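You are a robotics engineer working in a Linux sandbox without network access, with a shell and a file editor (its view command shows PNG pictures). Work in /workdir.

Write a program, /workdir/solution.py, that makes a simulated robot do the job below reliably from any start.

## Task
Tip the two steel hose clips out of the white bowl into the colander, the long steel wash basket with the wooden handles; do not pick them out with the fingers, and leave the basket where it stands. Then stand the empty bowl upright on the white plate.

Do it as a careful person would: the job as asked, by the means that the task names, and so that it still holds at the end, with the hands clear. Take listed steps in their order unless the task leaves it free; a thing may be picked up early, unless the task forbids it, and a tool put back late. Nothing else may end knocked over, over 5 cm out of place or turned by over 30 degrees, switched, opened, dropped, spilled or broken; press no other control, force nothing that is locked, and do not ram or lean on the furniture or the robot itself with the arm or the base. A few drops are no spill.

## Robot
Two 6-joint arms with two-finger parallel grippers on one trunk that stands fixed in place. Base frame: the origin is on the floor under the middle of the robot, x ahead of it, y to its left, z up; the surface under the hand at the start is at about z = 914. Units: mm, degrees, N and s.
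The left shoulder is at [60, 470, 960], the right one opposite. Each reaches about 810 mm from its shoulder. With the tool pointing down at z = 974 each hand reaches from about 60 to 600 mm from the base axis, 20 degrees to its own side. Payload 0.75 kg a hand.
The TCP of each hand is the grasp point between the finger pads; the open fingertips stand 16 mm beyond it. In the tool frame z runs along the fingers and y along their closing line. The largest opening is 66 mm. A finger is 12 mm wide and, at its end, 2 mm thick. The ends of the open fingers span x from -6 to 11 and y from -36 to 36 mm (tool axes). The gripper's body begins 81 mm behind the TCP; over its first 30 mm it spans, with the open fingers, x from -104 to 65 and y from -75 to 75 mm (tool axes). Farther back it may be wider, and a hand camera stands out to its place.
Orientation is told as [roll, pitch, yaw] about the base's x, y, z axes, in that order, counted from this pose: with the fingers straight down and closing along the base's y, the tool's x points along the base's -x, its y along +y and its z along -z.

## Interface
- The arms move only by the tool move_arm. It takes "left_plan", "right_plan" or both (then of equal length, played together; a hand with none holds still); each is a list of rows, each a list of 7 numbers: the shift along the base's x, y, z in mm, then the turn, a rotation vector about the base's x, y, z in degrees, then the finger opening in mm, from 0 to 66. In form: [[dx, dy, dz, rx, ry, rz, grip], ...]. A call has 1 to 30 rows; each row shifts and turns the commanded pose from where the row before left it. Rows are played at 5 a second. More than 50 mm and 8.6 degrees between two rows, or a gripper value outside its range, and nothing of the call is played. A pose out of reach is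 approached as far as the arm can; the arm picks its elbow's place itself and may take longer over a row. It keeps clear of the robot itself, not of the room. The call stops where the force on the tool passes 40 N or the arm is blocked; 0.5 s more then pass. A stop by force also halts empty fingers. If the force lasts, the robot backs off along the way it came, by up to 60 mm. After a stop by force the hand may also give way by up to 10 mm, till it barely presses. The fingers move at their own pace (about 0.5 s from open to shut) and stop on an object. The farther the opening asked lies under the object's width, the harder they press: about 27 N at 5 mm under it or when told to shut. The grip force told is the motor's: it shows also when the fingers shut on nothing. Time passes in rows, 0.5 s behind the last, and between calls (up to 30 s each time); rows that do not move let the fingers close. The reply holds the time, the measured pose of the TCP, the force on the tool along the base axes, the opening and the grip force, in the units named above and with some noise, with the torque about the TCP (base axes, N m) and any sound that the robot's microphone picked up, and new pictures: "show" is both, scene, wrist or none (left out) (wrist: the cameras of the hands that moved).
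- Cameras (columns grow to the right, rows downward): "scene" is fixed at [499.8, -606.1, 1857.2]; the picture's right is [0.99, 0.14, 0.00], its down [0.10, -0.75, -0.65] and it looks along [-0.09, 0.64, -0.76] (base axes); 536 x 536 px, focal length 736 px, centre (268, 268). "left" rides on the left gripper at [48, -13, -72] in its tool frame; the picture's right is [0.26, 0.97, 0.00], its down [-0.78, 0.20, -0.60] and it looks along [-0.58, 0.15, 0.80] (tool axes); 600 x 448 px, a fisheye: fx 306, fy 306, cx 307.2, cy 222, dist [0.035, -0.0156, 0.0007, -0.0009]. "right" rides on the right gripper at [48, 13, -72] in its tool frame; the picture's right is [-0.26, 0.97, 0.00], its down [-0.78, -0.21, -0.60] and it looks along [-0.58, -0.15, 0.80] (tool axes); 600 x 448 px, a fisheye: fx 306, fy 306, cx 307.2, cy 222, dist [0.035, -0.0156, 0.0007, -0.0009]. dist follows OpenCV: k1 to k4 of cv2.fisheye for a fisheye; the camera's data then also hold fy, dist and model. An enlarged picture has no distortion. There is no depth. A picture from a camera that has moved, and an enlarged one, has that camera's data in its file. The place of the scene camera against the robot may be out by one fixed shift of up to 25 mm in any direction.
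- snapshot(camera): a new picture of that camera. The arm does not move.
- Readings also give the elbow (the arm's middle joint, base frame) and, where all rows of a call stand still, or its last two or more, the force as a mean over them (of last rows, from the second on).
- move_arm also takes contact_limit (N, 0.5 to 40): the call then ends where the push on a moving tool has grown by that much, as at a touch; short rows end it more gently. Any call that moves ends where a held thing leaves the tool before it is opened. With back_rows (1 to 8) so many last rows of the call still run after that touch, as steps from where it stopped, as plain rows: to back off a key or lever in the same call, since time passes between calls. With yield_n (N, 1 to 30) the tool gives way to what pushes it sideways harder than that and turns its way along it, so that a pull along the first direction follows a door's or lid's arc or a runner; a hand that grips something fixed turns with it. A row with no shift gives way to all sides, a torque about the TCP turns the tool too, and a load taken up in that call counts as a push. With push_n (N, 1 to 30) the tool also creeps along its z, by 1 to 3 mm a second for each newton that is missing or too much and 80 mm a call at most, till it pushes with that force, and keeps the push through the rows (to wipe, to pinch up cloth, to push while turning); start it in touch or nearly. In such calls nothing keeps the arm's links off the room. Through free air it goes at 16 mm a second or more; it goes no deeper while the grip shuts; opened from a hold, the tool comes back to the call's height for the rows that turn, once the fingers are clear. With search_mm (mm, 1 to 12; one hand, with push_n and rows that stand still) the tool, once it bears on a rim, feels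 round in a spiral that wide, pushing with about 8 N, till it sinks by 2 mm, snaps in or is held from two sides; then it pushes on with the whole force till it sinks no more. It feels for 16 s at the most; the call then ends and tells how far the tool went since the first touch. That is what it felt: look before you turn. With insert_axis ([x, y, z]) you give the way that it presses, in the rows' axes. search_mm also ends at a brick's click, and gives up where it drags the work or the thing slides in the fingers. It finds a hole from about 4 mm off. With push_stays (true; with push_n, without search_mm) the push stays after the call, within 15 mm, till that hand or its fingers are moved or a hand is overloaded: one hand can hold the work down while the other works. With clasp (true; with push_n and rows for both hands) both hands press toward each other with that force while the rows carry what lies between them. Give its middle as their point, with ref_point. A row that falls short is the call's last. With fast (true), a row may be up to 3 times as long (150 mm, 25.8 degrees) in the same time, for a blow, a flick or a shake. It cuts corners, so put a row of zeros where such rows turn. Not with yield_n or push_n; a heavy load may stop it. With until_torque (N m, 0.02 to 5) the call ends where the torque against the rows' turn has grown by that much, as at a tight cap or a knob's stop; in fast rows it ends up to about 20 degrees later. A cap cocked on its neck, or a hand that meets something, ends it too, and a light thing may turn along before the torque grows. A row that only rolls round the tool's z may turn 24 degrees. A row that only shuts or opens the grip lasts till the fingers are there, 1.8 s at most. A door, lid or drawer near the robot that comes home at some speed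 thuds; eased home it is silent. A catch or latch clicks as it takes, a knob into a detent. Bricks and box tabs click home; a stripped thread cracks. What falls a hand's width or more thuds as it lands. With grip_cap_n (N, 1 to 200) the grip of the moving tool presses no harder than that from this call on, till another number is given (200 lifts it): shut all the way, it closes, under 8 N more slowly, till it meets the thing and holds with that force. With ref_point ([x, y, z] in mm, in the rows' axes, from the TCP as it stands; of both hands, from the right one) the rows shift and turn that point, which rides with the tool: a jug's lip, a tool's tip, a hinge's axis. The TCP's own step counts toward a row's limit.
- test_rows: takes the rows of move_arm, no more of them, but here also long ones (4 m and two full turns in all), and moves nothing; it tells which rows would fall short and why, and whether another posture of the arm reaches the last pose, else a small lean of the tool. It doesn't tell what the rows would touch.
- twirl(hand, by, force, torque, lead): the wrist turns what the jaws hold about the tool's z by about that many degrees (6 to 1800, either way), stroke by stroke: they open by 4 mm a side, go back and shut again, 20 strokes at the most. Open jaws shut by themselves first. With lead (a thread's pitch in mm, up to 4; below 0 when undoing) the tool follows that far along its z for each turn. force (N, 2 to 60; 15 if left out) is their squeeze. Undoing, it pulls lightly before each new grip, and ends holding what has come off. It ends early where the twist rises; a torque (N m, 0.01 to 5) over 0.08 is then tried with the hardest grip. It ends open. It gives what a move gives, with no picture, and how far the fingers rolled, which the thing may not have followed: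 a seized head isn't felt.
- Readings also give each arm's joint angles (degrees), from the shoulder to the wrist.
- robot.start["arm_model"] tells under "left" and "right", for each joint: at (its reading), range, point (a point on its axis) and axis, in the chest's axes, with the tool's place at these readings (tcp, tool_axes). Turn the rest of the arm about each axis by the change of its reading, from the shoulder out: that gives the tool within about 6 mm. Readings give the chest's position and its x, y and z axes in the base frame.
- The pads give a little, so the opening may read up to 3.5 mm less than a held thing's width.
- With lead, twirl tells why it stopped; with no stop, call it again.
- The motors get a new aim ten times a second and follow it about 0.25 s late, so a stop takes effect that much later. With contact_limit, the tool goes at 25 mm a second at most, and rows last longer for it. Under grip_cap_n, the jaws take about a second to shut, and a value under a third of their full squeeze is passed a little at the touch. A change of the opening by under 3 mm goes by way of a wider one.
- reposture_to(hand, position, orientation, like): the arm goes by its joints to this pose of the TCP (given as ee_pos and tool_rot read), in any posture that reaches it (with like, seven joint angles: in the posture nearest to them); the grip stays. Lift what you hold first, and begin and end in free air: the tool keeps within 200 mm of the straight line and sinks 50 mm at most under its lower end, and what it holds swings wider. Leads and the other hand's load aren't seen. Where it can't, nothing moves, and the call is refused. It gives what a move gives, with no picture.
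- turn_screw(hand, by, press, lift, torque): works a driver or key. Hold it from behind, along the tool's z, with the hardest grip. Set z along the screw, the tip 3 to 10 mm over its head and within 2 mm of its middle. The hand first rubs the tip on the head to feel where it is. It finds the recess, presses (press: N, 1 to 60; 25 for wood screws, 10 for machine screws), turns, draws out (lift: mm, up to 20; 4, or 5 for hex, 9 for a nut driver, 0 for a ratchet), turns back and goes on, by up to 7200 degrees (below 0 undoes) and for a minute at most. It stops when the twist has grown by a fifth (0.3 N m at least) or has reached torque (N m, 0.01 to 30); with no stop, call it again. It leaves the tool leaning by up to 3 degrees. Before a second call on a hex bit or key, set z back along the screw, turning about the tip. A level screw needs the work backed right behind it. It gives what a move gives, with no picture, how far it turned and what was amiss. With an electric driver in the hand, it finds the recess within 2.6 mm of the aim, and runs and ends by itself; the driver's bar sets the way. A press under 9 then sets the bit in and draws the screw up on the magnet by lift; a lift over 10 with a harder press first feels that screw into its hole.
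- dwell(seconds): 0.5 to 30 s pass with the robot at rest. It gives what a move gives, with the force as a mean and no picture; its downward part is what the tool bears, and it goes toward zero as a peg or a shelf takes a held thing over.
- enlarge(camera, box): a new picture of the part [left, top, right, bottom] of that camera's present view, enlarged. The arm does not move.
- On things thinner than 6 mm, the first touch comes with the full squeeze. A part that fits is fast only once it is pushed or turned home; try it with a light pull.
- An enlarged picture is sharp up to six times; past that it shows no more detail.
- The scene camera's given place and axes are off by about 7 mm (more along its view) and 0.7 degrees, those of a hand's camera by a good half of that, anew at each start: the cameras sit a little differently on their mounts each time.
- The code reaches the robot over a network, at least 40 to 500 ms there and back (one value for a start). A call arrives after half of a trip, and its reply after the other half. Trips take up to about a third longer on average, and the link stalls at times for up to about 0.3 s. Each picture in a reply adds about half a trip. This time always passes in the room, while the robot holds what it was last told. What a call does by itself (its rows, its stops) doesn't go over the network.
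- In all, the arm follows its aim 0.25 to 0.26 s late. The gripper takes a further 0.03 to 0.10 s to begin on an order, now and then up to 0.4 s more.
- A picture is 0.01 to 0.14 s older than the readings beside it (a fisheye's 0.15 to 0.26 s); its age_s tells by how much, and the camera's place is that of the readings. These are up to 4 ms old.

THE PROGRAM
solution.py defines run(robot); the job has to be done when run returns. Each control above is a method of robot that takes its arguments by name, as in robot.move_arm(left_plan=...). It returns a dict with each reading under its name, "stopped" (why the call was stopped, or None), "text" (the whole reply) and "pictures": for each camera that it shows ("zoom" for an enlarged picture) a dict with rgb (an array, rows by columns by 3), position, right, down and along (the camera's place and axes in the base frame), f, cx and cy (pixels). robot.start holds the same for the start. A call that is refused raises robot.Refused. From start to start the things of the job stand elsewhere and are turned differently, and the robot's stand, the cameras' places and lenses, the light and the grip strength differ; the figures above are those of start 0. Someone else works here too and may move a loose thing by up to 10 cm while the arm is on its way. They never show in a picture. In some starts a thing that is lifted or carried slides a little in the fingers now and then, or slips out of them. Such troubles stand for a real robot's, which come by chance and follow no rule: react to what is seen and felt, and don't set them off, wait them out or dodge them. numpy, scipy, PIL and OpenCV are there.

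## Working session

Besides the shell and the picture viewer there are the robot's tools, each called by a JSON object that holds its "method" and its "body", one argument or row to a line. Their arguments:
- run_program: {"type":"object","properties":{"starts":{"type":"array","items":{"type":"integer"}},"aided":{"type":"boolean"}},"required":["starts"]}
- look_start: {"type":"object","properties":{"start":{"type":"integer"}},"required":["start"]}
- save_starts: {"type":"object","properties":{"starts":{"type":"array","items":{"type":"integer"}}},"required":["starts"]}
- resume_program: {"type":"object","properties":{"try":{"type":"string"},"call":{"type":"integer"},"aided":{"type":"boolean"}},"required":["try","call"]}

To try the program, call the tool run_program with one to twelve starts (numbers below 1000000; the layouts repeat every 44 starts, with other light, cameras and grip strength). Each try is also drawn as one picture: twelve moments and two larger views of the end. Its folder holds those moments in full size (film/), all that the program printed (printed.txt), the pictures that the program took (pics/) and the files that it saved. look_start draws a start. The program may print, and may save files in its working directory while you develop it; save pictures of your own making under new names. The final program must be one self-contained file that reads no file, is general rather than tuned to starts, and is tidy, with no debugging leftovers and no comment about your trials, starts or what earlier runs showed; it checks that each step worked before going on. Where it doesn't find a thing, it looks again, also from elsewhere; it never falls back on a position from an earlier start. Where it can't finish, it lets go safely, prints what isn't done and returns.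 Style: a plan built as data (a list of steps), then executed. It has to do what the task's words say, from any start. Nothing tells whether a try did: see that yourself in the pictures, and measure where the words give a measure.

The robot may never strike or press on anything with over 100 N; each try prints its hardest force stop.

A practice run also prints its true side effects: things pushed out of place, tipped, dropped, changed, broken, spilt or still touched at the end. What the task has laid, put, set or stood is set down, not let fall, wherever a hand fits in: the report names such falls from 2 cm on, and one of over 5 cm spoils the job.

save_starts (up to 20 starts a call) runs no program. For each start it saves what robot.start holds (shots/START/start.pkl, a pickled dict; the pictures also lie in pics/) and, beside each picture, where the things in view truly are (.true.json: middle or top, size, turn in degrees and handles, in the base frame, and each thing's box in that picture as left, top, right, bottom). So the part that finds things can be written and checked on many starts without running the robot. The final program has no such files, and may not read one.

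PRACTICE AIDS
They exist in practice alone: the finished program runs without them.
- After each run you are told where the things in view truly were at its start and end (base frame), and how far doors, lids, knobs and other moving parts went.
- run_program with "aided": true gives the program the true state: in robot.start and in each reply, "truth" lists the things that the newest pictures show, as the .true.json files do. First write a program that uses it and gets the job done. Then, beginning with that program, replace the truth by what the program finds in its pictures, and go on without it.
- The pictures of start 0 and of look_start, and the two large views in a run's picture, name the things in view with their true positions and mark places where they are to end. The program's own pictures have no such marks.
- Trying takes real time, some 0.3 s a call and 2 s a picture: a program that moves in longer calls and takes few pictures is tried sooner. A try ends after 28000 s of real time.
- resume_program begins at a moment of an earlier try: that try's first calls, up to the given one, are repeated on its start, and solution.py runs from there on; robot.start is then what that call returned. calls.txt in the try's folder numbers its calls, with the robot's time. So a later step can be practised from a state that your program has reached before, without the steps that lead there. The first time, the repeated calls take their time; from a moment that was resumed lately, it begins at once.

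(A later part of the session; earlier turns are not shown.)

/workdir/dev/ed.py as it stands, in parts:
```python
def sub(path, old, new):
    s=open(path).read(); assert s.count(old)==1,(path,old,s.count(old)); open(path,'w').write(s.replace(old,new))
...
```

```bash
cd /workdir && cat src/40_job.py
```

```text
# --------------------------------------------------------------------------------------- moving

BRISK, STEADY, SLOW, CREEP = 28.0, 18.0, 10.0, 3.0  # mm per row
MM_PER_DEGREE = 4.0
ROWS_PER_CALL = 30


def length(step):
    return max(np.linalg.norm(step[:3]), MM_PER_DEGREE * np.linalg.norm(step[3:]), 1e-6)


def paced(path, pace):
    """Poses at even intervals of at most `pace` along a path, without its first pose."""
    steps = [change(start, end) for start, end in zip(path, path[1:])]
    covered = np.cumsum([0] + [length(step) for step in steps])
    marks = np.linspace(0, covered[-1], int(np.ceil(covered[-1] / pace)) + 1)[1:-1]
    parts, legs = np.modf(np.interp(marks, covered, np.arange(len(path))))
    return [changed(path[leg], part * steps[leg])
            for leg, part in zip(legs.astype(int), parts)] + [path[-1]]


class Arm:
    """One arm with its last readings (`tool`, `opening`) and its last orders (`aim`, `grip`)."""

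    def __init__(self, robot, hand):
        self.robot, self.hand = robot, hand
        self.read(robot.start)
        self.aim = self.home = self.tool
        self.grip = WIDE

    def read(self, reply):
        rotation = Rotation.from_euler("xyz", reply[f"{self.hand}_tool_rot"], degrees=True)
        self.tool = pose(reply[f"{self.hand}_ee_pos"], rotation.as_matrix()) @ FINGERS_DOWN
        self.opening = reply[f"{self.hand}_opening"]

    def play(self, path, pace, **options):
        """Move along a path and come to rest. Returns why the arm stopped short, if it did."""
        poses = paced([self.aim, *path], pace) + [path[-1]] * 2
        for first in range(0, len(poses), ROWS_PER_CALL):
            part = [self.aim] + poses[first:first + ROWS_PER_CALL]
            rows = [change(start, end).tolist() + [self.grip] for start, end in zip(part, part[1:])]
            reply = self.robot.move_arm(**{f"{self.hand}_plan": rows}, show="none", **options)
            self.read(reply)
            self.aim = part[-1]
            if reply["stopped"] or length(change(self.tool, self.aim)) > 2 * SAG:
                self.aim = self.tool
                return reply["stopped"] or "it fell short of its aim"
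        return None

    def move(self, path, pace=BRISK):
        """Move to the end of a path. On an outstretched arm friction alone may read as an
        overload, so there a stopped move is taken up again, twice at most."""
        was_holding = self.holds()
        for _ in range(3):
            stopped = self.play(path, pace)
            require(self.holds() or not was_holding, "the bowl slipped out of the fingers")
            if not stopped or posture(self.hand, self.tool).stretch < STRETCH_LIMIT - 30:
                break
            path = path[np.argmin([length(change(self.tool, ahead)) for ahead in path]):]
        require(not stopped, f"the {self.hand} arm was stopped on its way")

    def holds(self):
        return self.grip == SHUT and self.opening > 1.5

    def travel(self, tool):
        if length(change(self.aim, tool)) > 2:
            self.move(swing(self.hand, self.aim, tool))

        self.grip = opening
        self.play([self.aim], SLOW)

    def allow_for_lag(self):
        """Count the next move from where the tool is, as its lag persists while it keeps its way."""
        self.aim = self.tool


# -------------------------------------------------------------------------------------- looking

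WORK_AREA = ((500.0, 0.0), (255.0, 660.0))  # middle and half sizes of the counter in reach
NEARBY = (135.0, 135.0)  # how far a thing may be from where it was last seen
LOOKOUTS = ((300, 470, 0), (300, 400, -45), (330, 180, -25))  # x, y and yaw of the left hand


class Eyes:
    """The cameras, and the places at which they last saw the things."""

    def __init__(self, robot, arms):
        self.robot, self.arms = robot, arms
        self.places = {}
        self.correction = np.zeros(3)  # of the scene camera's place
        self.mounts = dict.fromkeys(arms)  # errors of the hand cameras' places

    def view(self, camera, thing, picture=None):
        """A camera's view, in which a thing is to be looked for."""
        picture = picture or self.robot.snapshot(camera=camera)["pictures"][camera]
        blockers = [arm_balls(hand, arm.tool, arm.opening) for hand, arm in self.arms.items()]
        if thing is not BOWL and BOWL in self.places:
            blockers.append(balls_at(self.places[BOWL], BOWL_BALLS + [0, 0, 0, 6]))
        if camera not in self.arms:
            return View(picture, np.vstack(blockers), correction=self.correction)
        view = View(picture, np.vstack(blockers), tool=self.arms[camera].tool)
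        if self.mounts[camera] is None and self.arms[camera].opening > WIDE - 1:
            self.mounts[camera] = mount_error(view)
        if self.mounts[camera] is not None:
            view.eye += view.tool[:3, :3] @ self.mounts[camera]
        return view

    def close_up(self, view, thing, frame):
        pixels = view.pixels(carried(frame, thing.points))
        corners = np.clip([pixels.min(0) - 14, pixels.max(0) + 14], 0, view.rgb.shape[1::-1])
        reply = self.robot.enlarge(camera="scene", box=corners.astype(int).ravel().tolist())
        return self.view("scene", thing, reply["pictures"]["zoom"])

    def seek(self, thing, view, around=None, extent=NEARBY, leaning=False):
        """Look for a thing, by default near its last place, and note where it is. A hand's camera
        cannot tell how a dish leans, so it keeps to what is known of that."""
        last = self.places.get(thing, pose())
        centre = np.array([*around, COUNTER + thing.height]) if around else place(last)
        if leaning:
            attitudes = turn(np.vstack([ring(10, count=8), ring(19, count=12), ring(28, count=16)]))
        elif thing is BASKET:
            attitudes = turn(Z, np.arange(-90, 90, 2.5))
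        else:
            attitudes = righting(pose(), last[:3, 2] if view.on_hand else Z)[None]
        for guess in likely_poses(view, thing, attitudes, centre, extent):
            if view.shows(carried(guess, thing.points)).mean() < LEAST_SHARE:
                continue
            sharp = view if view.on_hand or thing is BASKET else self.close_up(view, thing, guess)
            sighting = follow_up(sharp, thing, guess)
            if sighting:
                self.places[thing] = grounded(view, thing, sighting.pose, guess[:3, 2])
                return sighting
        return None

    def survey(self):
        """Find all three things afresh: from above, else with the hands' cameras."""
        self.places = {}
        for camera in self.viewpoints():
            picture = self.robot.snapshot(camera=camera)["pictures"][camera]
            for thing, leaning in ((BOWL, False), (BOWL, True), (PLATE, False), (BASKET, False)):
                if thing not in self.places and (camera == "scene" or not leaning):
                    self.seek(thing, self.view(camera, thing, picture), *WORK_AREA, leaning)
                    if camera != "scene" and self.bowl_from_plate() < PLATE_RADIUS:
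                        self.places.pop(thing, None)  # from close by, one rim passes for either
            missing = [thing.name for thing in (BOWL, PLATE, BASKET) if thing not in self.places]
            if not missing:
                return
        raise Setback(f"the {' and the '.join(missing)} cannot be found standing on the counter")

    def bowl_from_plate(self):
        known = BOWL in self.places and PLATE in self.places
        return apart(self.places[BOWL], self.places[PLATE]) if known else np.inf

    def viewpoints(self):
        """Cameras to look through, each brought to a new place before it is named."""
        yield "scene"
        for hand, arm in self.arms.items():
            for x, y, yaw in LOOKOUTS:
                position = (x, SIDE[hand] * y, place(arm.home)[2])
                arm.travel(pose(position) @ turn(Z, SIDE[hand] * yaw) @ FINGERS_DOWN)
                yield hand
            yield "scene"
            arm.travel(arm.home)

    def align(self):
        """Correct the scene camera's place, and with it the other things' places, so that it sees
        the bowl where a hand has just seen it. Returns whether the bowl was in plain view."""
        bowl = self.places[BOWL]
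        sighting = self.seek(BOWL, self.view("scene", BOWL), extent=(70, 70))
        plain = bool(sighting) and sighting.share > 0.5
        if plain:
            self.correction += place(bowl) - place(sighting.pose)
            shift = pose((place(bowl) - place(self.places[BOWL])) * [1, 1, 0])
            self.places = {thing: shift @ frame for thing, frame in self.places.items()}
        self.places[BOWL] = bowl
        return plain

    def track(self, thing, *cameras):
        """Look at a thing again and return how far it has moved. It is taken to have stayed only
        if its place is hidden from all these cameras."""
        before, in_sight = self.places[thing], False
        for camera in cameras:
            view = self.view(camera, thing)
            if self.seek(thing, view):
                shift = apart(before, self.places[thing])
                turned = (heading(self.places[thing]) - heading(before) + 90) % 180 - 90
                if view.on_hand and shift < 20:
                    self.places[thing] = before
                return shift + 2 * abs(turned) * (thing is BASKET)
            in_sight |= view.shows(carried(before, thing.points), margin=10).mean() > 0.6
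        require(not in_sight, f"the {thing.name} is no longer where it was")
        return 0.0


# -------------------------------------------------------------------------------------- the job

ROUNDS, MOST_REPEATS, MOST_POURS = 12, 4, 3
ON_PLATE = 25.0  # how far the bowl may stand from the plate's middle
MOST_SLIDE = 22.0  # how much of a turn of the bowl in the fingers the wrist makes up for
FIRM_HOLD = (5.5, 17.0)  # openings of fingers that are shut deep on the bowl's curved wall
CLUTTERED, CLUTTERED_IN_HAND = 0.06, 0.09  # shares of fine detail that mean a clip is in the bowl


class Job:
    """What is known of the job's state, and the steps that plans are made of."""

    def __init__(self, robot):
        self.arms = {hand: Arm(robot, hand) for hand in SIDE}
        self.eyes = Eyes(robot, self.arms)
        self.calibrated = self.emptied = self.aloft = False
        self.pours = 0
        self.intended = self.held = None  # the bowl's pose in the tool frame
        self.skew = pose()  # how the hand at work is turned from its readings
        self.miss = np.zeros(3)  # how far the bowl came to stand from where it was aimed
        self.taken_from = None  # where the hand that holds the bowl saw it stand

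    def execute(self, plan):
        for step in plan:
            getattr(self, step.action)(*step.arguments)

    # Plans.

    def free_hands(self, way="put_aside"):
        """Steps that set a held bowl down in the given way and take both hands home."""
        plan = []
        for hand, arm in self.arms.items():
            if arm.holds():
                plan += [Step(way, (hand,))] * self.aloft + [Step("release", (hand,))]
            plan += [Step("park", (hand,))]
        return plan

    def take_stock(self):
        return [Step("survey", ())] + [Step("calibrate", ())] * (not self.calibrated)

    def remaining(self):
        poured = self.emptied or self.pours >= MOST_POURS
        if poured and self.on_plate():
            return []
        return make_plan(*(self.eyes.places[thing] for thing in (BOWL, PLATE, BASKET)), poured)

    # Checks and parts of steps.

    def on_plate(self):
        return self.eyes.bowl_from_plate() < ON_PLATE and slant(self.eyes.places[BOWL]) < 6

    def undone(self):
        parts = (("the clips are not tipped into the basket", self.emptied),
                 ("the bowl does not stand on the plate", self.on_plate()))
        return [part for part, done in parts if not done]

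    def easiest(self, best_way, hand, *where):
        """The best stance or pour, or None. Where making up for all of the bowl's slide in the
        fingers would strain the arm, part of the slide is left as a tilt."""
        slide, options = change(self.intended, self.held), []
        for part in (1, 0.6, 0.3, 0):
            held = changed(self.intended, part * slide)
            cost, way = best_way(hand, held, *where, self.eyes.places[BASKET])
            options.append((cost + ((1 - part) * length(slide) / 25)**2, way, held))
        cost, way, self.held = min(options, key=lambda option: option[0])
        return way if np.isfinite(cost) else None

    def stance(self, hand, bowl):
        tool = self.easiest(best_stance, hand, bowl)
        require(tool is not None, f"the {hand} hand cannot hold the bowl upright at that place")
        return tool

    def plate_stance(self, hand):
        return self.stance(hand, standing(place(self.eyes.places[PLATE]), PLATE_FLOOR))

    def sight_bowl(self, hand):
        """Look down at the standing bowl and into it; returns how far it is from where expected."""
        before, view = self.eyes.places[BOWL], self.eyes.view(hand, BOWL)
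        sighting = self.eyes.seek(BOWL, view)
        require(sighting, f"the {hand} hand does not see the bowl standing under it")
        self.skew = (np.linalg.inv(view.tool) @ self.eyes.places[BOWL]
                     @ np.linalg.inv(sighting.pose) @ view.tool)
        self.emptied = self.pours > 0 and clutter(view, sighting.pose) < CLUTTERED
        return place(self.eyes.places[BOWL]) - place(before)

    def check_hold(self, hand):
        """See how the bowl sits in the fingers; returns whether it looks empty."""
        require(self.arms[hand].holds(), "the bowl is not in the fingers")
        view = self.eyes.view(hand, BOWL)
        seen = held_pose(view, self.intended)
        if seen is None:
            seen = np.linalg.inv(self.skew) @ self.held
        slide = change(self.intended, self.skew @ seen)
        self.held = changed(self.intended, slide / max(np.linalg.norm(slide[3:]) / MOST_SLIDE, 1))
        self.eyes.places[BOWL] = view.tool @ self.held
        return clutter(view, view.tool @ seen) < CLUTTERED_IN_HAND

    def require_firm_hold(self, hand):
        require(FIRM_HOLD[0] < self.arms[hand].opening < FIRM_HOLD[1],
                "the fingers have no firm hold on the bowl")

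    def hold_level(self, hand, height=None, drift=0.0):
        """Bring the held bowl upright, with its rim at a height, by default that for carrying."""
        arm, to_tool = self.arms[hand], np.linalg.inv(self.held)
        bowl = arm.aim @ self.held
        goal = pose(place(bowl) + drift, (righting(bowl) @ bowl)[:3, :3])
        goal[2, 3] = height or carry_height(hand, goal @ to_tool, self.held, self.eyes.places[BASKET])
        path = [changed(bowl, part * change(bowl, goal)) for part in np.linspace(0.1, 1, 10)]
        arm.move(within_reach(hand, path @ to_tool), STEADY)

    def carry(self, hand, tool):
        arm = self.arms[hand]
        arm.move(carry_path(hand, arm.aim, tool, self.held, self.eyes.places[BASKET]), STEADY)
        self.check_hold(hand)

    def tip(self, hand, pour, start, end, pace):
        """Tilt the bowl on; returns how far it is then seen to be tilted."""
        self.require_firm_hold(hand)
        bowls = np.array([tipped(pour, tilt) for tilt in np.linspace(start, end, 11)])
        self.arms[hand].move(within_reach(hand, bowls @ np.linalg.inv(self.held)), pace)
        self.check_hold(hand)
        return slant(self.eyes.places[BOWL])

    def start_pour(self, hand):
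        """Bring the bowl over the basket and tilt it as far as the clips stay in it. Returns the
        pour, or None if the basket is found to have moved meanwhile."""
        pour = self.easiest(best_pour, hand)
        require(pour, f"the {hand} hand cannot tip the bowl over the basket")
        self.carry(hand, pour.level @ np.linalg.inv(self.held))
        if self.eyes.track(BASKET, "scene") < 18:
            self.tip(hand, pour, 0, SAFE_TILT, STEADY)
            if self.eyes.track(BASKET, "scene") < 18:
                return pour
            self.hold_level(hand)
        return None

    def touch_down(self, hand, tool):
        """Lower the bowl till it bears; returns whether it does so at the height of `tool`. Joint
        friction may pass for a touch, so one that comes early is tried again more firmly."""
        arm = self.arms[hand]
        tool = pose((place(self.taken_from)[2] - COUNTER - BOWL_HEIGHT) * Z) @ tool
        arm.move([pose(24 * Z) @ tool], SLOW)
        arm.allow_for_lag()
        for newtons in (3, 4, 5, 6, 7, 8):
            touched = arm.play([pose(-30 * Z) @ tool], CREEP, contact_limit=newtons)
            require(arm.holds(), "the bowl slipped out of the fingers")
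            if place(arm.tool)[2] < place(tool)[2] + 2.5 * newtons:
                return bool(touched)
        return False

    # The steps of a plan.

    def survey(self):
        self.eyes.survey()

    def calibrate(self):
        """Find the scene camera's error by looking at the bowl from close by, if it is upright."""
        if slant(self.eyes.places[BOWL]) < 6:
            hand, tool = vantage(self.eyes.places[BOWL])
            self.reach(hand, tool)
            self.sight_bowl(hand)
            if not self.eyes.align():
                self.park(hand)
                require(self.eyes.align(), "the scene camera does not see the bowl")
            self.calibrated = True

    def reach(self, hand, tool):
        """Bring an open hand to a pose above the things, with the other hand out of its way."""
        self.park("left" if hand == "right" else "right")
        self.arms[hand].grip = WIDE
        self.arms[hand].travel(tool)

    def grasp(self, hand, lean):
        arm, eyes = self.arms[hand], self.eyes
        self.intended = self.held = np.linalg.inv(grip(hand, lean))
        self.reach(hand, drawn_back(hand, self.stance(hand, eyes.places[BOWL]), HOVER))
        require(np.linalg.norm(self.sight_bowl(hand)) < 45, "the bowl has moved")
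        eyes.align()
        require(eyes.track(BASKET, "scene") < 45, "the basket has moved")
        self.held = self.skew @ self.intended
        tool = self.stance(hand, eyes.places[BOWL])
        arm.travel(drawn_back(hand, tool, NEAR))
        shift = self.sight_bowl(hand)
        require(np.linalg.norm(shift) < 15, "the bowl has moved")
        tool = pose(shift) @ tool
        for opening, waypoint in ((WIDE, poised(tool)), (AJAR, tool)):
            arm.grip = opening
            arm.allow_for_lag()
            arm.move([waypoint], SLOW)
            seen = fit(eyes.view(hand, BOWL), BOWL, tool @ self.intended, np.diag([7] * 3 + [5] * 3))
            require(seen.support > 0.5 and apart(seen.pose, tool @ self.intended) < 18,
                    "the bowl's wall is not between the fingers")
        self.taken_from, self.aloft = eyes.places[BOWL], False
        arm.set_grip(SHUT)
        self.require_firm_hold(hand)
        self.check_hold(hand)

    def lift(self, hand):
        """Raise the bowl a little, and away from the basket if that stands close."""
        basket = self.eyes.places[BASKET]
        local = place(np.linalg.inv(basket) @ self.eyes.places[BOWL])
        gap = box_distance(local, BASKET_OUTSIDE) - BOWL_RADIUS
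        away = np.sign(local[1]) * basket[:3, 1] * (abs(local[1]) > BASKET_OUTSIDE[1])
        self.aloft = True
        self.hold_level(hand, LOW_CARRY, np.clip(35 - gap, 0, 20) * away)
        self.require_firm_hold(hand)
        self.check_hold(hand)

    def pour(self, hand):
        pour = self.start_pour(hand) or self.start_pour(hand) or self.start_pour(hand)
        require(pour, "the basket's place is not certain")
        tilt = FULL_TILT + 6 * self.pours
        reached = self.tip(hand, pour, SAFE_TILT, tilt, SLOW)
        if reached < tilt - 6:
            self.tip(hand, pour, tilt, tilt + min(tilt - reached, 15), SLOW)
        self.pours += 1
        self.hold_level(hand)
        self.emptied = self.check_hold(hand)
        require(self.emptied, "something seems to be left in the bowl")

    def stand_on_plate(self, hand):
        for _ in range(3):
            tool = self.plate_stance(hand)
            self.carry(hand, pose(-80 * (tool @ self.held)[:3, 0]) @ tool)  # the plate in view
            if self.eyes.track(PLATE, "scene", hand) > 40:
                continue
            self.carry(hand, self.plate_stance(hand))
            bears = self.touch_down(hand, self.plate_stance(hand))
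            self.eyes.places[BOWL] = self.arms[hand].tool @ self.held
            self.eyes.track(PLATE, "scene")
            if bears and self.eyes.bowl_from_plate() < ON_PLATE:
                return
            self.hold_level(hand)
        raise Setback("the bowl does not come to stand on the plate")

    def stand_on_counter(self, hand, spot):
        self.carry(hand, self.stance(hand, spot))
        require(self.touch_down(hand, self.stance(hand, spot)), "the bowl does not reach the counter")

    def put_aside(self, hand):
        """Stand the bowl on a free spot nearby, such as the one it was taken from."""
        arm, plate, basket = self.arms[hand], self.eyes.places[PLATE], self.eyes.places[BASKET]
        self.hold_level(hand)
        spots = [self.taken_from] + free_spots(plate, basket)
        costs = [apart(spot, arm.tool @ self.held) / 20 + 10 * slant(spot)
                 + best_stance(hand, self.held, spot, basket)[0] for spot in spots]
        self.stand_on_counter(hand, standing(place(spots[np.argmin(costs)])))

    def lower(self, hand):
        """Lower the bowl onto whatever is under it."""
        arm = self.arms[hand]
        arm.allow_for_lag()
        arm.play([pose((COUNTER + 20 - place(arm.tool)[2]) * Z) @ arm.tool], CREEP, contact_limit=8)

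    def release(self, hand):
        arm = self.arms[hand]
        self.eyes.places[BOWL] = standing(place(arm.tool @ self.held))
        arm.set_grip(AJAR)
        tool = arm.aim
        arm.move([poised(tool)], STEADY)
        arm.grip = WIDE
        arm.move([drawn_back(hand, tool, HOVER)])

    def park(self, hand):
        arm = self.arms[hand]
        low = COUNTER + 175 - place(arm.aim)[2]
        if low > 10:
            arm.set_grip(AJAR)
            arm.move([drawn_back(hand, arm.aim, low)], STEADY)
        arm.grip = WIDE
        arm.travel(arm.home)


def run(robot):
    job, setbacks = Job(robot), Counter()
    for _ in range(ROUNDS):
        try:
            job.execute(job.free_hands() + job.take_stock())
            plan = job.remaining()
            if not plan:
                break
            job.execute(plan)
        except (Setback, robot.Refused) as setback:
            print(f"Setback: {setback}.")
            job.calibrated = False
            setbacks[str(setback)] += 1
            if setbacks[str(setback)] == MOST_REPEATS:
                break
    for way in ("put_aside", "lower"):
        with suppress(Setback, robot.Refused):
            job.execute(job.free_hands(way))
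    print(f"Not done: {'; '.join(job.undone())}." if job.undone() else "Done.")
```

```bash
cd /workdir && cat src/20_vision.py
```

```text
# --------------------------------------------------------------------------------------- vision

# support: how well the picture's edges run with the outline (-1 to 1); share: how much of it shows.
Sighting = namedtuple("Sighting", "pose support share")
LEAST_SHARE = 0.3


class View:
    """A picture with its camera, the balls (the robot, the bowl) that hide part of it and, for a
    hand's camera, the pose of that hand's tool."""

    def __init__(self, picture, blockers, tool=None, correction=0.0):
        self.picture, self.blockers, self.tool = picture, blockers, tool
        self.on_hand = tool is not None
        self.eye = np.asarray(picture["position"], float) + correction
        self.axes = np.array([picture["right"], picture["down"], picture["along"]], float)
        self.rgb = cv2.GaussianBlur(np.asarray(picture["rgb"], np.float32), (0, 0), 0.8)

    def pixels(self, points):
        local = (points - self.eye) @ self.axes.T
        if self.picture.get("model") == "fisheye":
            off_axis = np.maximum(np.hypot(local[..., 0], local[..., 1]), 1e-6)
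            angle = np.minimum(np.arctan2(off_axis, local[..., 2]), 1.5)
            scale = angle * np.polyval([*self.picture["dist"][::-1], 1], angle**2) / off_axis
        else:
            scale = 1 / np.maximum(local[..., 2], 1.0)
        centre = np.array([self.picture["cx"], self.picture["cy"]]) - 0.5
        return centre + self.picture["f"] * scale[..., None] * local[..., :2]

    def colours(self, pixels):
        grid = pixels.reshape(len(pixels), -1, 2).astype(np.float32)
        found = cv2.remap(self.rgb, grid, None, cv2.INTER_LINEAR, borderMode=cv2.BORDER_REPLICATE)
        return found.reshape(pixels.shape[:-1] + (3,))

    def covers(self, points):
        pixels = self.pixels(points)
        return ((pixels > 3) & (pixels < np.array(self.rgb.shape[1::-1]) - 4)).all(-1)

    def shows(self, points, margin=0.0):
        rays = points - self.eye
        lengths = np.linalg.norm(rays, axis=-1, keepdims=True)
        balls = self.blockers[:, :3] - self.eye
        along = (rays / lengths) @ balls.T
        hit = (balls**2).sum(-1) - along**2 < (self.blockers[:, 3] + margin)**2
        return self.covers(points) & ~(hit & (along > 0) & (along < lengths)).any(-1)


def gradients(view, pixels, normals, span):
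    """Squared change of colour across and along an outline, per point and pixel of offset."""
    offsets = np.arange(-span - 1, span + 2)[:, None, None] * normals[:, None, None]
    beside = np.arange(-3, 4)[:, None] * (normals[:, ::-1] * [1, -1])[:, None, None]
    strips = view.colours(pixels[:, None, None] + offsets + beside)
    across = (np.gradient(strips, axis=1).mean(2)**2).mean(-1)
    along = (np.gradient(strips, axis=2)**2).mean((2, 3))
    return across[:, 1:-1], along[:, 1:-1]


def edges_across(view, pixels, normals, span):
    """Strength (0 to 1) of edges that run with an outline, per point and pixel of offset."""
    across, along = gradients(view, pixels, normals, span + 1)
    contrast = np.sqrt(np.maximum(across - 5 * along, 0))[:, 1:-1]
    crest = (across[:, 1:-1] >= across[:, :-2]) & (across[:, 1:-1] > across[:, 2:])
    return (crest * (contrast > 1.5) * contrast / (contrast + 10)).astype(np.float32)


def outline_in(view, thing, frame):
    """Pixels of a thing's outline and the directions square to it."""
    pixels = view.pixels(carried(frame, thing.points))
    runs = view.pixels(carried(frame, thing.points + thing.tangents)) - pixels
    return pixels, runs[:, ::-1] * [1, -1] / (np.linalg.norm(runs, axis=1, keepdims=True) + 1e-9)


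def fit(view, thing, frame, doubts):
    """Lay a thing's outline on the picture's edges, starting from a pose that may be out by about
    each of the changes in `doubts`. Random sets of edges propose poses; the best one wins."""
    random = np.random.default_rng(0)
    for narrowing, trials in ((1, 4000), (0.5, 1500), (0.25, 1000), (0.15, 1000)):
        shown = view.shows(carried(frame, thing.points))
        if shown.sum() < 15:
            return Sighting(frame, 0.0, shown.mean())
        pixels, normals = (part[shown] for part in outline_in(view, thing, frame))
        steps = doubts * narrowing
        nudged = [view.pixels(carried(changed(frame, step / 20), thing.points[shown]))
                  for step in steps]
        slopes = 20 * ((np.array(nudged) - pixels) * normals).sum(-1).T
        span = int(np.clip(1.5 * np.median(np.linalg.norm(slopes, axis=1)), 3, 80))
        edges = edges_across(view, pixels, normals, span)
        odds = edges.ravel().astype(float)**3 + 1e-12
        picks = random.choice(edges.size, (trials, len(steps)), p=odds / odds.sum())
        rows, offsets = slopes[picks // edges.shape[1]], picks % edges.shape[1] - span
        square = rows.swapaxes(1, 2) @ rows + 0.3 * np.eye(len(steps))
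        moves = np.linalg.solve(square, rows.swapaxes(1, 2) @ offsets[..., None])[..., 0]
        moves[0] = 0
        gaps = np.subtract.outer(np.arange(-2 * span - 8, 2 * span + 9) / 2,
                                 np.arange(-span, span + 1))
        closeness = np.exp(-(gaps / (1.4 + span / 25))**2, dtype=np.float32)
        reward = (edges[:, None] * closeness).max(-1)
        reward[:, [0, -1]] = 0
        landed = np.clip(np.rint(2 * moves @ slopes.T) + 2 * span + 8, 0, len(gaps) - 1)
        scores = reward[np.arange(len(pixels)), landed.astype(int)].mean(1)
        frame = changed(frame, moves[np.argmax(scores - 0.002 * (moves**2).sum(1))] @ steps)
    shown = view.shows(carried(frame, thing.points))
    span = int(np.ceil(1.5 * view.picture["f"] / np.linalg.norm(place(frame) - view.eye)))
    across, along = gradients(view, *outline_in(view, thing, frame), span)
    agreement = ((across - 8 * along) / (across + 8 * along + 2)).max(1)
    return Sighting(frame, agreement[shown].sum() / max(shown.sum(), 1), shown.mean())


def likely_poses(view, thing, attitudes, centre, extent, count=3, cell=3.0):
    """Poses in one of the given attitudes, about as high as `centre` and within `extent` of it, at
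    which the edges of the picture, as seen from above, run most like a thing's outline."""
    sight = (centre - view.eye) / (centre - view.eye)[2]
    flattened = pose(axes=np.eye(3) - np.outer(sight, Z)) @ attitudes
    outlines, runs = carried(flattened, thing.points), carried(flattened, thing.tangents)
    border = int(abs(outlines).max() * 1.15 / cell) + 4
    xs, ys = (cell * np.arange(-half, half + 1) for half in np.asarray(extent) // cell + border)
    plane = centre + np.stack([*np.meshgrid(xs, ys), np.zeros((len(ys), len(xs)))], -1)
    fine = cv2.resize(view.pixels(plane), None, fx=2, fy=2)
    dy, dx = np.gradient(cv2.pyrDown(view.colours(fine)), axis=(0, 1))
    weight = view.covers(plane) / ((dx**2 + dy**2).mean(-1) + 16)
    field = np.stack([(dx**2 - dy**2).mean(-1), (2 * dx * dy).mean(-1)], -1) * weight[..., None]
    field = cv2.GaussianBlur(field.astype(np.float32), (0, 0), 0.7)
    best, best_index, best_size = -np.inf, 0, 1
    for index, outline in enumerate(outlines):
        angles = 2 * np.arctan2(runs[index, :, 1], runs[index, :, 0])
        for size in np.linspace(0.95, 1.05, 5) if thing is BASKET else np.linspace(0.91, 1.09, 7):
            cells = np.rint(outline * size / cell).astype(int) + border
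            stencil = np.zeros((2 * border + 1, 2 * border + 1, 2), np.float32)
            stencil[cells[:, 1], cells[:, 0]] = -np.stack([np.cos(angles), np.sin(angles)], -1)
            match = cv2.matchTemplate(field, stencil, cv2.TM_CCORR)
            best_index = np.where(match > best, index, best_index)
            best_size = np.where(match > best, size, best_size)
            best = np.maximum(best, match)
    for _ in range(count):
        row, column = peak = np.unravel_index(np.argmax(best), best.shape)
        ray = (plane[row + border, column + border] - view.eye) / best_size[peak]
        yield pose(view.eye + ray) @ attitudes[best_index[peak]]
        best[max(row - 8, 0):row + 9, max(column - 8, 0):column + 9] = -np.inf


def looks_right(view, thing, frame):
    """Whether a dish's face is bright, colourless and smooth, or the basket's handles are brown."""
    points = carried(frame, thing.face)
    shown = view.shows(points) & view.shows(np.roll(points, 2, 1))
    if not shown.any():
        return False
    colours = view.colours(view.pixels(points))
    grey = colours.mean(-1) + 5
    warmth = np.median(((colours[..., 0] - colours[..., 2]) / grey)[shown])
    grain = np.median((abs(grey - np.roll(grey, 2, 1)) / grey)[shown])
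    if thing is BASKET:
        return warmth > 0.3 and grain < 0.13
    return abs(warmth) < 0.45 and grain < 0.06


def believable(view, thing, sighting):
    least_support = (0.4 if view.on_hand else 0.25) if thing is BASKET else 0.65
    return (sighting.share > LEAST_SHARE and sighting.support > least_support
            and looks_right(view, thing, sighting.pose))


def grounded(view, thing, frame, up=Z):
    """Where a thing stands, given the pose that fits its picture. A hand is turned a little from
    its readings, which shows as a slant of the thing; the scene camera is a poor judge of range."""
    if view.on_hand:
        return pose(place(view.tool)) @ righting(frame, up) @ pose(-place(view.tool)) @ frame
    sight = place(frame) - view.eye
    return pose(sight * (COUNTER + thing.height - frame[2, 3]) / sight[2]) @ frame


def follow_up(view, thing, guess):
    """A thing's sighting close to a guessed pose, or None. A slant is fitted only where most of
    the outline shows, and either a hand's camera sees it or it is guessed to lean."""
    up = guess[:3, 2]
    in_full = view.shows(carried(guess, thing.points)).mean() > 0.6
    slants = in_full and (view.on_hand or slant(guess) > 1)
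    doubts = np.diag([6, 6, 0, 5 * slants, 5 * slants, 1.5 * (thing is BASKET)])
    doubts[2, :3] = (0.05 if view.on_hand else 0.03) * (view.eye - place(guess))
    sighting = fit(view, thing, guess, doubts[doubts.any(1)])
    stands = grounded(view, thing, sighting.pose, up)
    height = (stands if view.on_hand else sighting.pose)[2, 3] - COUNTER - thing.height
    most_height, most_shift = (25 + slant(guess), 70) if view.on_hand else (60, 20)
    fitting = (abs(height) < most_height and slant(sighting.pose, up) < 18
               and apart(stands, grounded(view, thing, guess, up)) < most_shift)
    return sighting if fitting and believable(view, thing, sighting) else None


def mount_error(view):
    """How far a hand's camera sits from its given place (tool frame), judged by where it sees the
    wide-open fingers; None if they are not made out."""
    guesses = pose(np.outer((-12, 0, 12), view.axes[2])) @ view.tool
    best = max((fit(view, finger_outline(), guess, 5 * np.eye(3, 6)) for guess in guesses),
               key=lambda sighting: sighting.support)
    return -place(np.linalg.inv(view.tool) @ best.pose) if best.support > 0.62 else None


def held_pose(view, intended):
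    """The bowl's pose in the frame of the hand that holds it, or None. Being round, the bowl turns
    about its middle when it slides in the fingers; they are kept on its +x side."""
    expected = view.tool @ intended
    points = np.vstack([ring(BOWL_RADIUS + 0.5, -1.5, 720), ring(BOTTOM_RADIUS, -BOTTOM_DEPTH, 330)])
    in_picture = np.cumsum(1 / np.linalg.norm(carried(expected, points) - view.eye, axis=1))
    points = points[np.searchsorted(in_picture, np.arange(180) / 180 * in_picture[-1])]
    outline = replace(BOWL, points=points, tangents=np.cross(Z, points) / BOWL_RADIUS)
    slides = [np.zeros(3), *ring(10, count=6), *ring(22, count=10)]
    sightings = [fit(view, outline, expected @ turn(slide), np.diag([5] * 3 + [6] * 3))
                 for slide in slides]
    for rough in sorted(sightings, key=lambda sighting: sighting.support)[-4:]:
        sightings.append(fit(view, outline, rough.pose, np.diag([3] * 6)))
    best = max(sightings, key=lambda sighting: sighting.support)
    held = np.linalg.inv(view.tool) @ best.pose
    if best.support < 0.55 or np.linalg.norm(place(held) - place(intended)) > 25:
        return None
    x, y, _ = place(np.linalg.inv(held))
    return held @ turn(Z, np.degrees(np.arctan2(y, x)))


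def clutter(view, bowl):
    """The share of the bowl's bottom on which a hand's camera sees fine detail; glaze has none."""
    bottom = carried(bowl, np.vstack([ring(r, -BOTTOM_DEPTH, 6 * r) for r in range(1, 25)]))
    pixels = view.pixels(bottom[view.shows(bottom, margin=1.5)])
    columns, rows = np.rint(pixels).astype(int).T
    millimetre = view.picture["f"] / np.linalg.norm(view.eye - bottom[0])
    fine, coarse = (cv2.GaussianBlur(view.rgb.mean(-1), (0, 0), size * millimetre)[rows, columns]
                    for size in (0.5, 1.8))
    return (abs(fine - coarse) > 0.035 * coarse + 1).sum() / max(len(pixels), 100)
```

```bash
cd /workdir && cat src/30_planning.py; cat dev/tail.py; cat build.sh sm.sh dev/ed.py
```

```text
# ------------------------------------------------------------------------------------- planning

# The bowl is pinched deep on its wall. The fingers also lean along the rim: that puts the hand's
# camera above the bowl and lets a roll of the wrist tip it. Leans are listed best first.
WALL_ANGLE, WALL_BULGE = 31.0, 4.0
GRIP_DEPTH, LEANS = 29.0, (25, 15, 0, 35, 45)
WIDE, AJAR, SHUT = 66.0, 46.0, 0.0
HOVER, NEAR = 150.0, 75.0  # how far the hand is drawn back from its grip when it looks

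SAG = 38.0  # how far the loaded hand may hang under its aim
LOW_CARRY = COUNTER + BOWL_HEIGHT + SAG + 44  # heights of the bowl's rim
HIGH_CARRY = COUNTER + BASKET_HEIGHT + BOWL_HEIGHT + SAG + 28
POUR_DIP = 26.0  # how far the bowl comes down as it is tipped
SAFE_TILT, FULL_TILT = 45.0, 105.0  # the clips stay in the bowl; they are sure to leave it
STRETCH_LIMIT = 568.0  # on a straighter arm, joint friction reads as a large force
HEADINGS = np.arange(0.0, 360.0, 5.0)

Step = namedtuple("Step", "action arguments")
Pour = namedtuple("Pour", "level axis")  # the bowl's upright pose and, in its frame, the tilt axis


def grip(hand, lean):
    """Pose of the tool in the bowl's frame, holding the rim on its +x side."""
    angle = np.radians(WALL_ANGLE)
    down_wall = np.array([-np.sin(angle), 0, -np.cos(angle)])
    outward = np.array([np.cos(angle), 0, -np.sin(angle)])
    closing = SIDE[hand] * outward
    axes = np.column_stack([np.cross(closing, down_wall), closing, down_wall])
    return pose(BOWL_RADIUS * X + GRIP_DEPTH * down_wall + WALL_BULGE * outward, axes) @ turn(Y, lean)


def tightness(room, ease, give):
    """Cost of having so little room: slight with `ease` of it, steep once there is none, and
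    infinite when more than `give` is lacking."""
    cost = np.exp(-np.maximum(room, 0) / ease) + 30 * (np.minimum(room, 0) / give)**2
    return np.where(room > -give, cost, np.inf)


def strain(hand, tool, slack=0.0):
    """How awkward a tool pose is for the arm; infinite beyond its limits (widened by `slack`)."""
    stretch, roll, bend, spin, _, wrist = posture(hand, tool)
    most_bend = np.interp(spin, (-130, -115), (92, 110))  # the camera housing meets the forearm
    span = np.linalg.norm((wrist - shoulder(hand))[..., :2], axis=-1)
    limits = ((STRETCH_LIMIT - stretch, 20, 10), (span - 215, 30, 30), (155 - abs(roll), 8, 5),
              (bend - 20, 8, 6), (most_bend - bend, 6, 5), (spin + 160, 8, 5), (60 - spin, 8, 40))
    return (sum(tightness(room, ease, give * (1 + slack)) for room, ease, give in limits)
            + 0.2 * (roll / 90)**2 + 0.2 * ((spin + 110) / 70)**2)


def within_reach(hand, tool):
    """The pose, drawn level toward the shoulder as far as it takes to keep the elbow bent."""
    arm = posture(hand, tool).wrist - shoulder(hand)
    level = arm * [1, 1, 0]
    allowed = np.sqrt(np.maximum(STRETCH_LIMIT**2 - arm[..., 2:]**2, 0))
    excess = np.maximum(1 - allowed / np.linalg.norm(level, axis=-1, keepdims=True), 0)
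    return pose(-excess * level) @ tool


def drawn_back(hand, tool, distance):
    """The pose from which the fingers come down over the bowl's wall."""
    return within_reach(hand, pose(distance * (0.6 * Z - 0.45 * tool[..., :3, 2])) @ tool)


def poised(tool):
    """The pose from which the fingers slide along the bowl's wall to their grip."""
    return tool @ pose(-45 * Z)


def at_height(hand, tool, held, height):
    """The pose that carries the bowl's rim at the given height."""
    rise = np.multiply.outer(height - place(tool @ held)[..., 2], Z)
    return within_reach(hand, pose(rise) @ tool)


def box_distance(points, half):
    beyond = abs(points[..., :2]) - half
    return np.linalg.norm(np.maximum(beyond, 0), axis=-1) + np.minimum(beyond.max(-1), 0)


def basket_gap(basket, frame, balls):
    """Least distance between the basket's walls and balls that ride on a frame."""
    points = carried(np.linalg.inv(basket) @ frame, balls[:, :3])
    beside = np.maximum(box_distance(points, BASKET_OUTSIDE), -box_distance(points, BASKET_INSIDE))
    above = points[..., 2] - np.interp(abs(points[..., 0]), (150, 190), (0, HANDLE_RISE))
    return (np.hypot(np.maximum(beside, 0), np.maximum(above, 0)) - balls[:, 3]).min(-1)


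def hand_gap(basket, tool, opening):
    """Least distance from the hand to the basket, and from its body to plate height."""
    lowest = (carried(tool, HAND_BALLS[:, :3])[..., 2] - HAND_BALLS[:, 3]).min(-1)
    return np.minimum(basket_gap(basket, tool, np.vstack([finger_balls(opening), HAND_BALLS])),
                      lowest - COUNTER - PLATE_HEIGHT)


BOWL_BALLS = np.vstack([np.column_stack([ring(radius, z, 16), np.full(16, size)])
                        for radius, z, size in ((59, -4, 16), (45, -22, 22), (20, -45, 23))])


def carry_gap(basket, tool, held):
    """Least distance from the basket to the hand or the bowl, with the arm hanging its lowest."""
    sagged = pose(-SAG * Z) @ tool
    return np.minimum(hand_gap(basket, sagged, SHUT), basket_gap(basket, sagged @ held, BOWL_BALLS))


def best_stance(hand, held, bowl, basket):
    """Cost and tool pose of the best way to hold a standing bowl, which may be turned at will."""
    tools = bowl @ turn(Z, HEADINGS) @ np.linalg.inv(held)
    costs = tightness(place(tools)[:, 2] - COUNTER - 28, 2, 6)
    for tool, opening in ((tools, AJAR), (poised(tools), WIDE),
                          (drawn_back(hand, tools, HOVER), WIDE)):
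        costs += strain(hand, tool) + tightness(hand_gap(basket, tool, opening) - 12, 10, 10)
    return costs.min(), tools[np.argmin(costs)]


def tipped(pour, tilt):
    """The bowl's pose at a tilt of a pour."""
    return pose(-POUR_DIP * min(tilt / 60, 1) * Z) @ pour.level @ turn(pour.axis, tilt)


def best_pour(hand, held, basket):
    """Cost and form of the best way to tip the bowl over the basket."""
    spots = np.array([(along, across, 0) for along in (-100, -80, -55, -30, 0, 40)
                      for across in (-14, 0, 14)], float)
    centres = carried(basket, spots) * [1, 1, 0] + HIGH_CARRY * Z
    levels = pose(centres)[:, None] @ turn(Z, HEADINGS)
    options = []
    for lip in (180, 195, 205, 215, 225, 235):  # degrees round the rim from the fingers
        outlet = turn(Z, SIDE[hand] * lip)[:3, 0]
        pours = Pour(levels, np.cross(Z, outlet))
        landing = place(np.linalg.inv(basket) @ levels @ pose(40 * outlet))
        costs = (((lip - 180) / 60)**2 + (spots[:, None, 1] / 20)**2
                 + 2 * tightness(-box_distance(landing, BASKET_INSIDE) - 48, 10, 10))
        for tilt in np.linspace(0, FULL_TILT, 6):
            tools = tipped(pours, tilt) @ np.linalg.inv(held)
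            gap = hand_gap(basket, pose(-SAG * Z) @ tools, SHUT)
            costs = costs + strain(hand, tools) / 3 + tightness(gap, 10, 10)
        best = np.unravel_index(np.argmin(costs), costs.shape)
        options.append((costs[best], Pour(levels[best], pours.axis)))
    return min(options, key=lambda option: option[0])


def swing(hand, start, end):
    """Poses that take the wrist straight from start to end, turning the way that the joints
    allow."""
    wrist = pose(-HAND_LENGTH * Z)
    start, end = start @ wrist, end @ wrist
    short = heading(end @ np.linalg.inv(start))
    for yaw in (short, short - np.copysign(360, short)):
        rest = change(start, pose(place(end), (turn(Z, -yaw) @ end)[:3, :3]))
        path = np.array([changed(changed(start, part * rest), np.r_[0, 0, 0, part * yaw * Z])
                         for part in np.linspace(0, 1, 41)[1:]]) @ np.linalg.inv(wrist)
        possible = np.isfinite(strain(hand, path, slack=1))
        if possible[min(np.argmax(possible), 4):].all():
            return path
    raise Setback("the wrist cannot turn from here to there")


def carry_height(hand, tool, held, basket):
    """How high the bowl's rim is carried: low, except where the basket is in the way."""
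    gap = carry_gap(basket, at_height(hand, tool, held, LOW_CARRY), held)
    outside = box_distance(place(np.linalg.inv(basket) @ tool @ held), BASKET_OUTSIDE) > 0
    return np.interp(gap * outside, (15, 65), (HIGH_CARRY, LOW_CARRY))


def carry_path(hand, start, end, held, basket):
    """Poses that take the upright bowl to above `end`."""
    path = swing(hand, start, at_height(hand, end, held, carry_height(hand, end, held, basket)))
    return at_height(hand, path, held, carry_height(hand, path, held, basket))


def standing(position, floor=0.0):
    """Pose of the bowl standing upright at a place."""
    return pose([position[0], position[1], COUNTER + floor + BOWL_HEIGHT])


def vantage(frame):
    """The hand, and its pose, that gets the easiest close look at a place."""
    options = []
    for hand in SIDE:
        grips = standing(place(frame)) @ turn(Z, HEADINGS) @ grip(hand, LEANS[0])
        tools = drawn_back(hand, grips, HOVER)
        costs = strain(hand, tools) + apart(tools, grips) / 20
        options.append((costs.min(), hand, tools[np.argmin(costs)]))
    return min(options, key=lambda option: option[0])[1:]


def free_spots(plate, basket):
    """Places for the bowl between the plate and the basket, where there is sure to be counter."""
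    ends = carried(basket, np.outer((-75, -35, 0, 40), X))
    spots = [standing(place(plate) + part * (end - place(plate)))
             for end in ends for part in np.linspace(0.3, 0.75, 16)]
    return [spot for spot in spots if apart(spot, plate) > PLATE_RADIUS + BOWL_RADIUS + 10
            and box_distance(place(np.linalg.inv(basket) @ spot), BASKET_OUTSIDE) > BOWL_RADIUS + 25]


def make_plan(bowl, plate, basket, emptied):
    """The steps that finish the job. One hand does it all if it can; otherwise the bowl is also
    stood on the counter, before or after the pour, for the other hand or for another grip."""
    goal = standing(place(plate), PLATE_FLOOR)
    stations = [bowl, goal] + free_spots(plate, basket)
    holds = [(hand, lean) for hand in SIDE for lean in LEANS]
    carrying, pouring = [], []  # per hold: cost of a leg from each station to each station
    for hand, lean in holds:
        held = np.linalg.inv(grip(hand, lean))
        costs, tools = map(np.array, zip(*(best_stance(hand, held, s, basket) for s in stations)))
        legs = 20 + 2 * LEANS.index(lean) + costs[:, None] + costs
        rises = np.array([at_height(hand, tools, held, height)
                          for height in np.linspace(LOW_CARRY, HIGH_CARRY, 4)])
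        blocked = np.where((carry_gap(basket, rises, held) > 0).all(0), 0, np.inf)
        carrying.append(legs)
        pouring.append(legs if emptied else
                       legs + blocked[:, None] + blocked + best_pour(hand, held, basket)[0])
    carrying, pouring = np.array(carrying), np.array(pouring)
    before, after = carrying.min(0)[0].copy(), carrying.min(0)[:, 1].copy()
    before[:2], after[:2] = (0, np.inf), (np.inf, 0)
    totals = before[:, None] + pouring.min(0) + after
    require(np.isfinite(totals.min()), "the arms find no way between bowl, basket and plate")
    first, second = np.unravel_index(np.argmin(totals), totals.shape)
    plan = []
    for start, end, pours in ((0, first, False), (first, second, not emptied), (second, 1, False)):
        if start != end or pours:
            hand, lean = holds[np.argmin((pouring if pours else carrying)[:, start, end])]
            plan += [Step("grasp", (hand, lean)), Step("lift", (hand,))]
            plan += [Step("pour", (hand,))] * pours
            plan += [Step("stand_on_plate", (hand,)) if end == 1 else
                     Step("stand_on_counter", (hand, stations[end]))]
            plan += [Step(action, (hand,)) for action in ("release", "sight_bowl", "park")]
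    return plan




# ---- development logging
_run = run
def run(robot):
    import time, pickle
    np.set_printoptions(precision=0, suppress=True, linewidth=250)
    log = open('log.txt', 'w'); G = globals(); S = {'T': {}, 'n': 0, 'clock': 0}
    def L(*a): print(*a, file=log, flush=True)
    G['print'] = (lambda P: (lambda *a, **k: (P(*a, **k), k or P('PRINT', *a, file=log, flush=True))))(print)
    def note(r):
        for t in r.get('truth', []) or []: S['T'][t['name']] = t
        S['clock'] = r.get('clock', S['clock'])
    note(robot.start)
    class Proxy:
        start, Refused = robot.start, robot.Refused
        def __getattr__(self, name):
            def call(**kw):
                r = getattr(robot, name)(**kw); note(r); S['n'] += 1
                if name == 'move_arm':
                    h = 'left' if 'left_plan' in kw else 'right'; S['r'] = r
                    if r['stopped'] or r.get('heard'): L('   !', S['n'], r['stopped'], r.get('heard'))
                return r
            return call
    N = {BOWL: 'cereal bowl', PLATE: 'side plate', BASKET: 'colander'}
    def wrap(owner, name, after=None, before=None):
        f = owner[name] if isinstance(owner, dict) else getattr(owner, name)
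        def g(*a, **k):
            if before: before(*a, **k)
            r = f(*a, **k)
            if after: after(r, *a, **k)
            return r
        owner.__setitem__(name, g) if isinstance(owner, dict) else setattr(owner, name, g)
    def played(r, arm, path, *a, **k):
        q = posture(arm.hand, arm.tool); t = S['T'].get('cereal bowl')
        L('  mv', S['n'], arm.hand[0], place(arm.tool), 'e', change(path[-1], arm.tool)[:3], 'q', np.array(q[:4]), 'F %.0f' % np.linalg.norm(S['r'][arm.hand + '_ft_force']), 'op', arm.opening, *(['B', np.array(t['centre']), t['tilt']] if t else []))
    wrap(Arm, 'play', played)
    def fitted(r, view, thing, *a):
        S['fit'] = r
        if a[1][0][0] == 8: L('  betw', S['n'], (np.linalg.inv(a[0]) @ r.pose)[:3, 3], 'sl %.0f sup %.2f sh %.2f' % (slant(r.pose, a[0][:3, 2]), r.support, r.share))
    wrap(G, 'fit', fitted)
    def followed(r, view, thing, guess, leaning=False):
        s = S['fit']; g = grounded(view, thing, s.pose, guess[:3,2]); t = S['T'].get(N[thing])
        L('  see', S['n'], thing.name, 'wrist' if view.on_hand else 'scene', 'OK' if r else 'no', place(g), 'z %.0f sl %.0f sup %.2f sh %.2f' % (s.pose[2, 3] - COUNTER - thing.height, slant(s.pose), s.support, s.share), looks_right(view, thing, s.pose), *(['err', place(g)[:2] - t['centre'][:2]] if t else []), *(['yaw %.1f' % heading(g)] if thing is BASKET else []))
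    wrap(G, 'follow_up', followed)
    def heldp(r, view, guess):
        L('  held', S['n'], *([None] if r is None else (place(np.linalg.inv(guess) @ r), (np.linalg.inv(guess) @ r)[:2, 2] * 57, 'tilt %.0f' % slant(view.tool @ r))))
    wrap(G, 'held_pose', heldp)
    wrap(G, 'mount_error', lambda r, *a: L('  mount', r))
    wrap(G, 'clutter', lambda r, *a: L('  clutter', S['n'], round(100*r)))
    wrap(G, 'make_plan', lambda r, *a: L('PLAN', [(s.action, *[x if not isinstance(x, np.ndarray) else place(x) for x in s.arguments]) for s in r]))
    for n in 'survey calibrate grasp lift pour stand_on_plate stand_on_counter put_aside release'.split():
        wrap(Job, n, before=lambda *a, n=n: L(n.upper(), S['clock']))
    t0 = time.time()
    _run(Proxy())
    L('END', S['clock'], 'real %.0f' % (time.time() - t0))
#!/bin/bash
# usage: build.sh [dev|final]
cd /workdir; python - <<'P'
import glob
open('dev/sol.py','w').write("\n\n\n".join(open(f).read().strip("\n") for f in sorted(glob.glob('src/[0-9]*.py')))+"\n")
P
[ "$1" = dev ] && cat dev/sol.py dev/tail.py > solution.py
[ "$1" = final ] && cp dev/sol.py solution.py
true
#!/bin/bash
# short view of logs
for d in "$@"; do echo "== $d"; grep -E "PRINT|END|betw|  ! " $d/log.txt | cut -c1-110; done
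def sub(path, old, new):
    s=open(path).read(); assert s.count(old)==1,(path,old,s.count(old)); open(path,'w').write(s.replace(old,new))
def between(path, a, b, new):
    s=open(path).read(); i=s.index(a); k=s.index(b,i) if b else len(s); open(path,'w').write(s[:i]+new+s[k:])
g='/workdir/src/10_geometry.py'; v='/workdir/src/20_vision.py'; p='/workdir/src/30_planning.py'; j='/workdir/src/40_job.py'
```

```bash
cd /workdir && python - <<'P'
import sys; sys.path.insert(0,'dev')
from ed import *
sub(j,"        self.miss = np.zeros(3)  # how far the bowl came to stand from where it was aimed\n","")
P
./build.sh dev; ls runs | tail -8
```

```text
009_start97
010_start11
011_start11
011_start15
011_start17
011_start2
011_start3
011_start55
```

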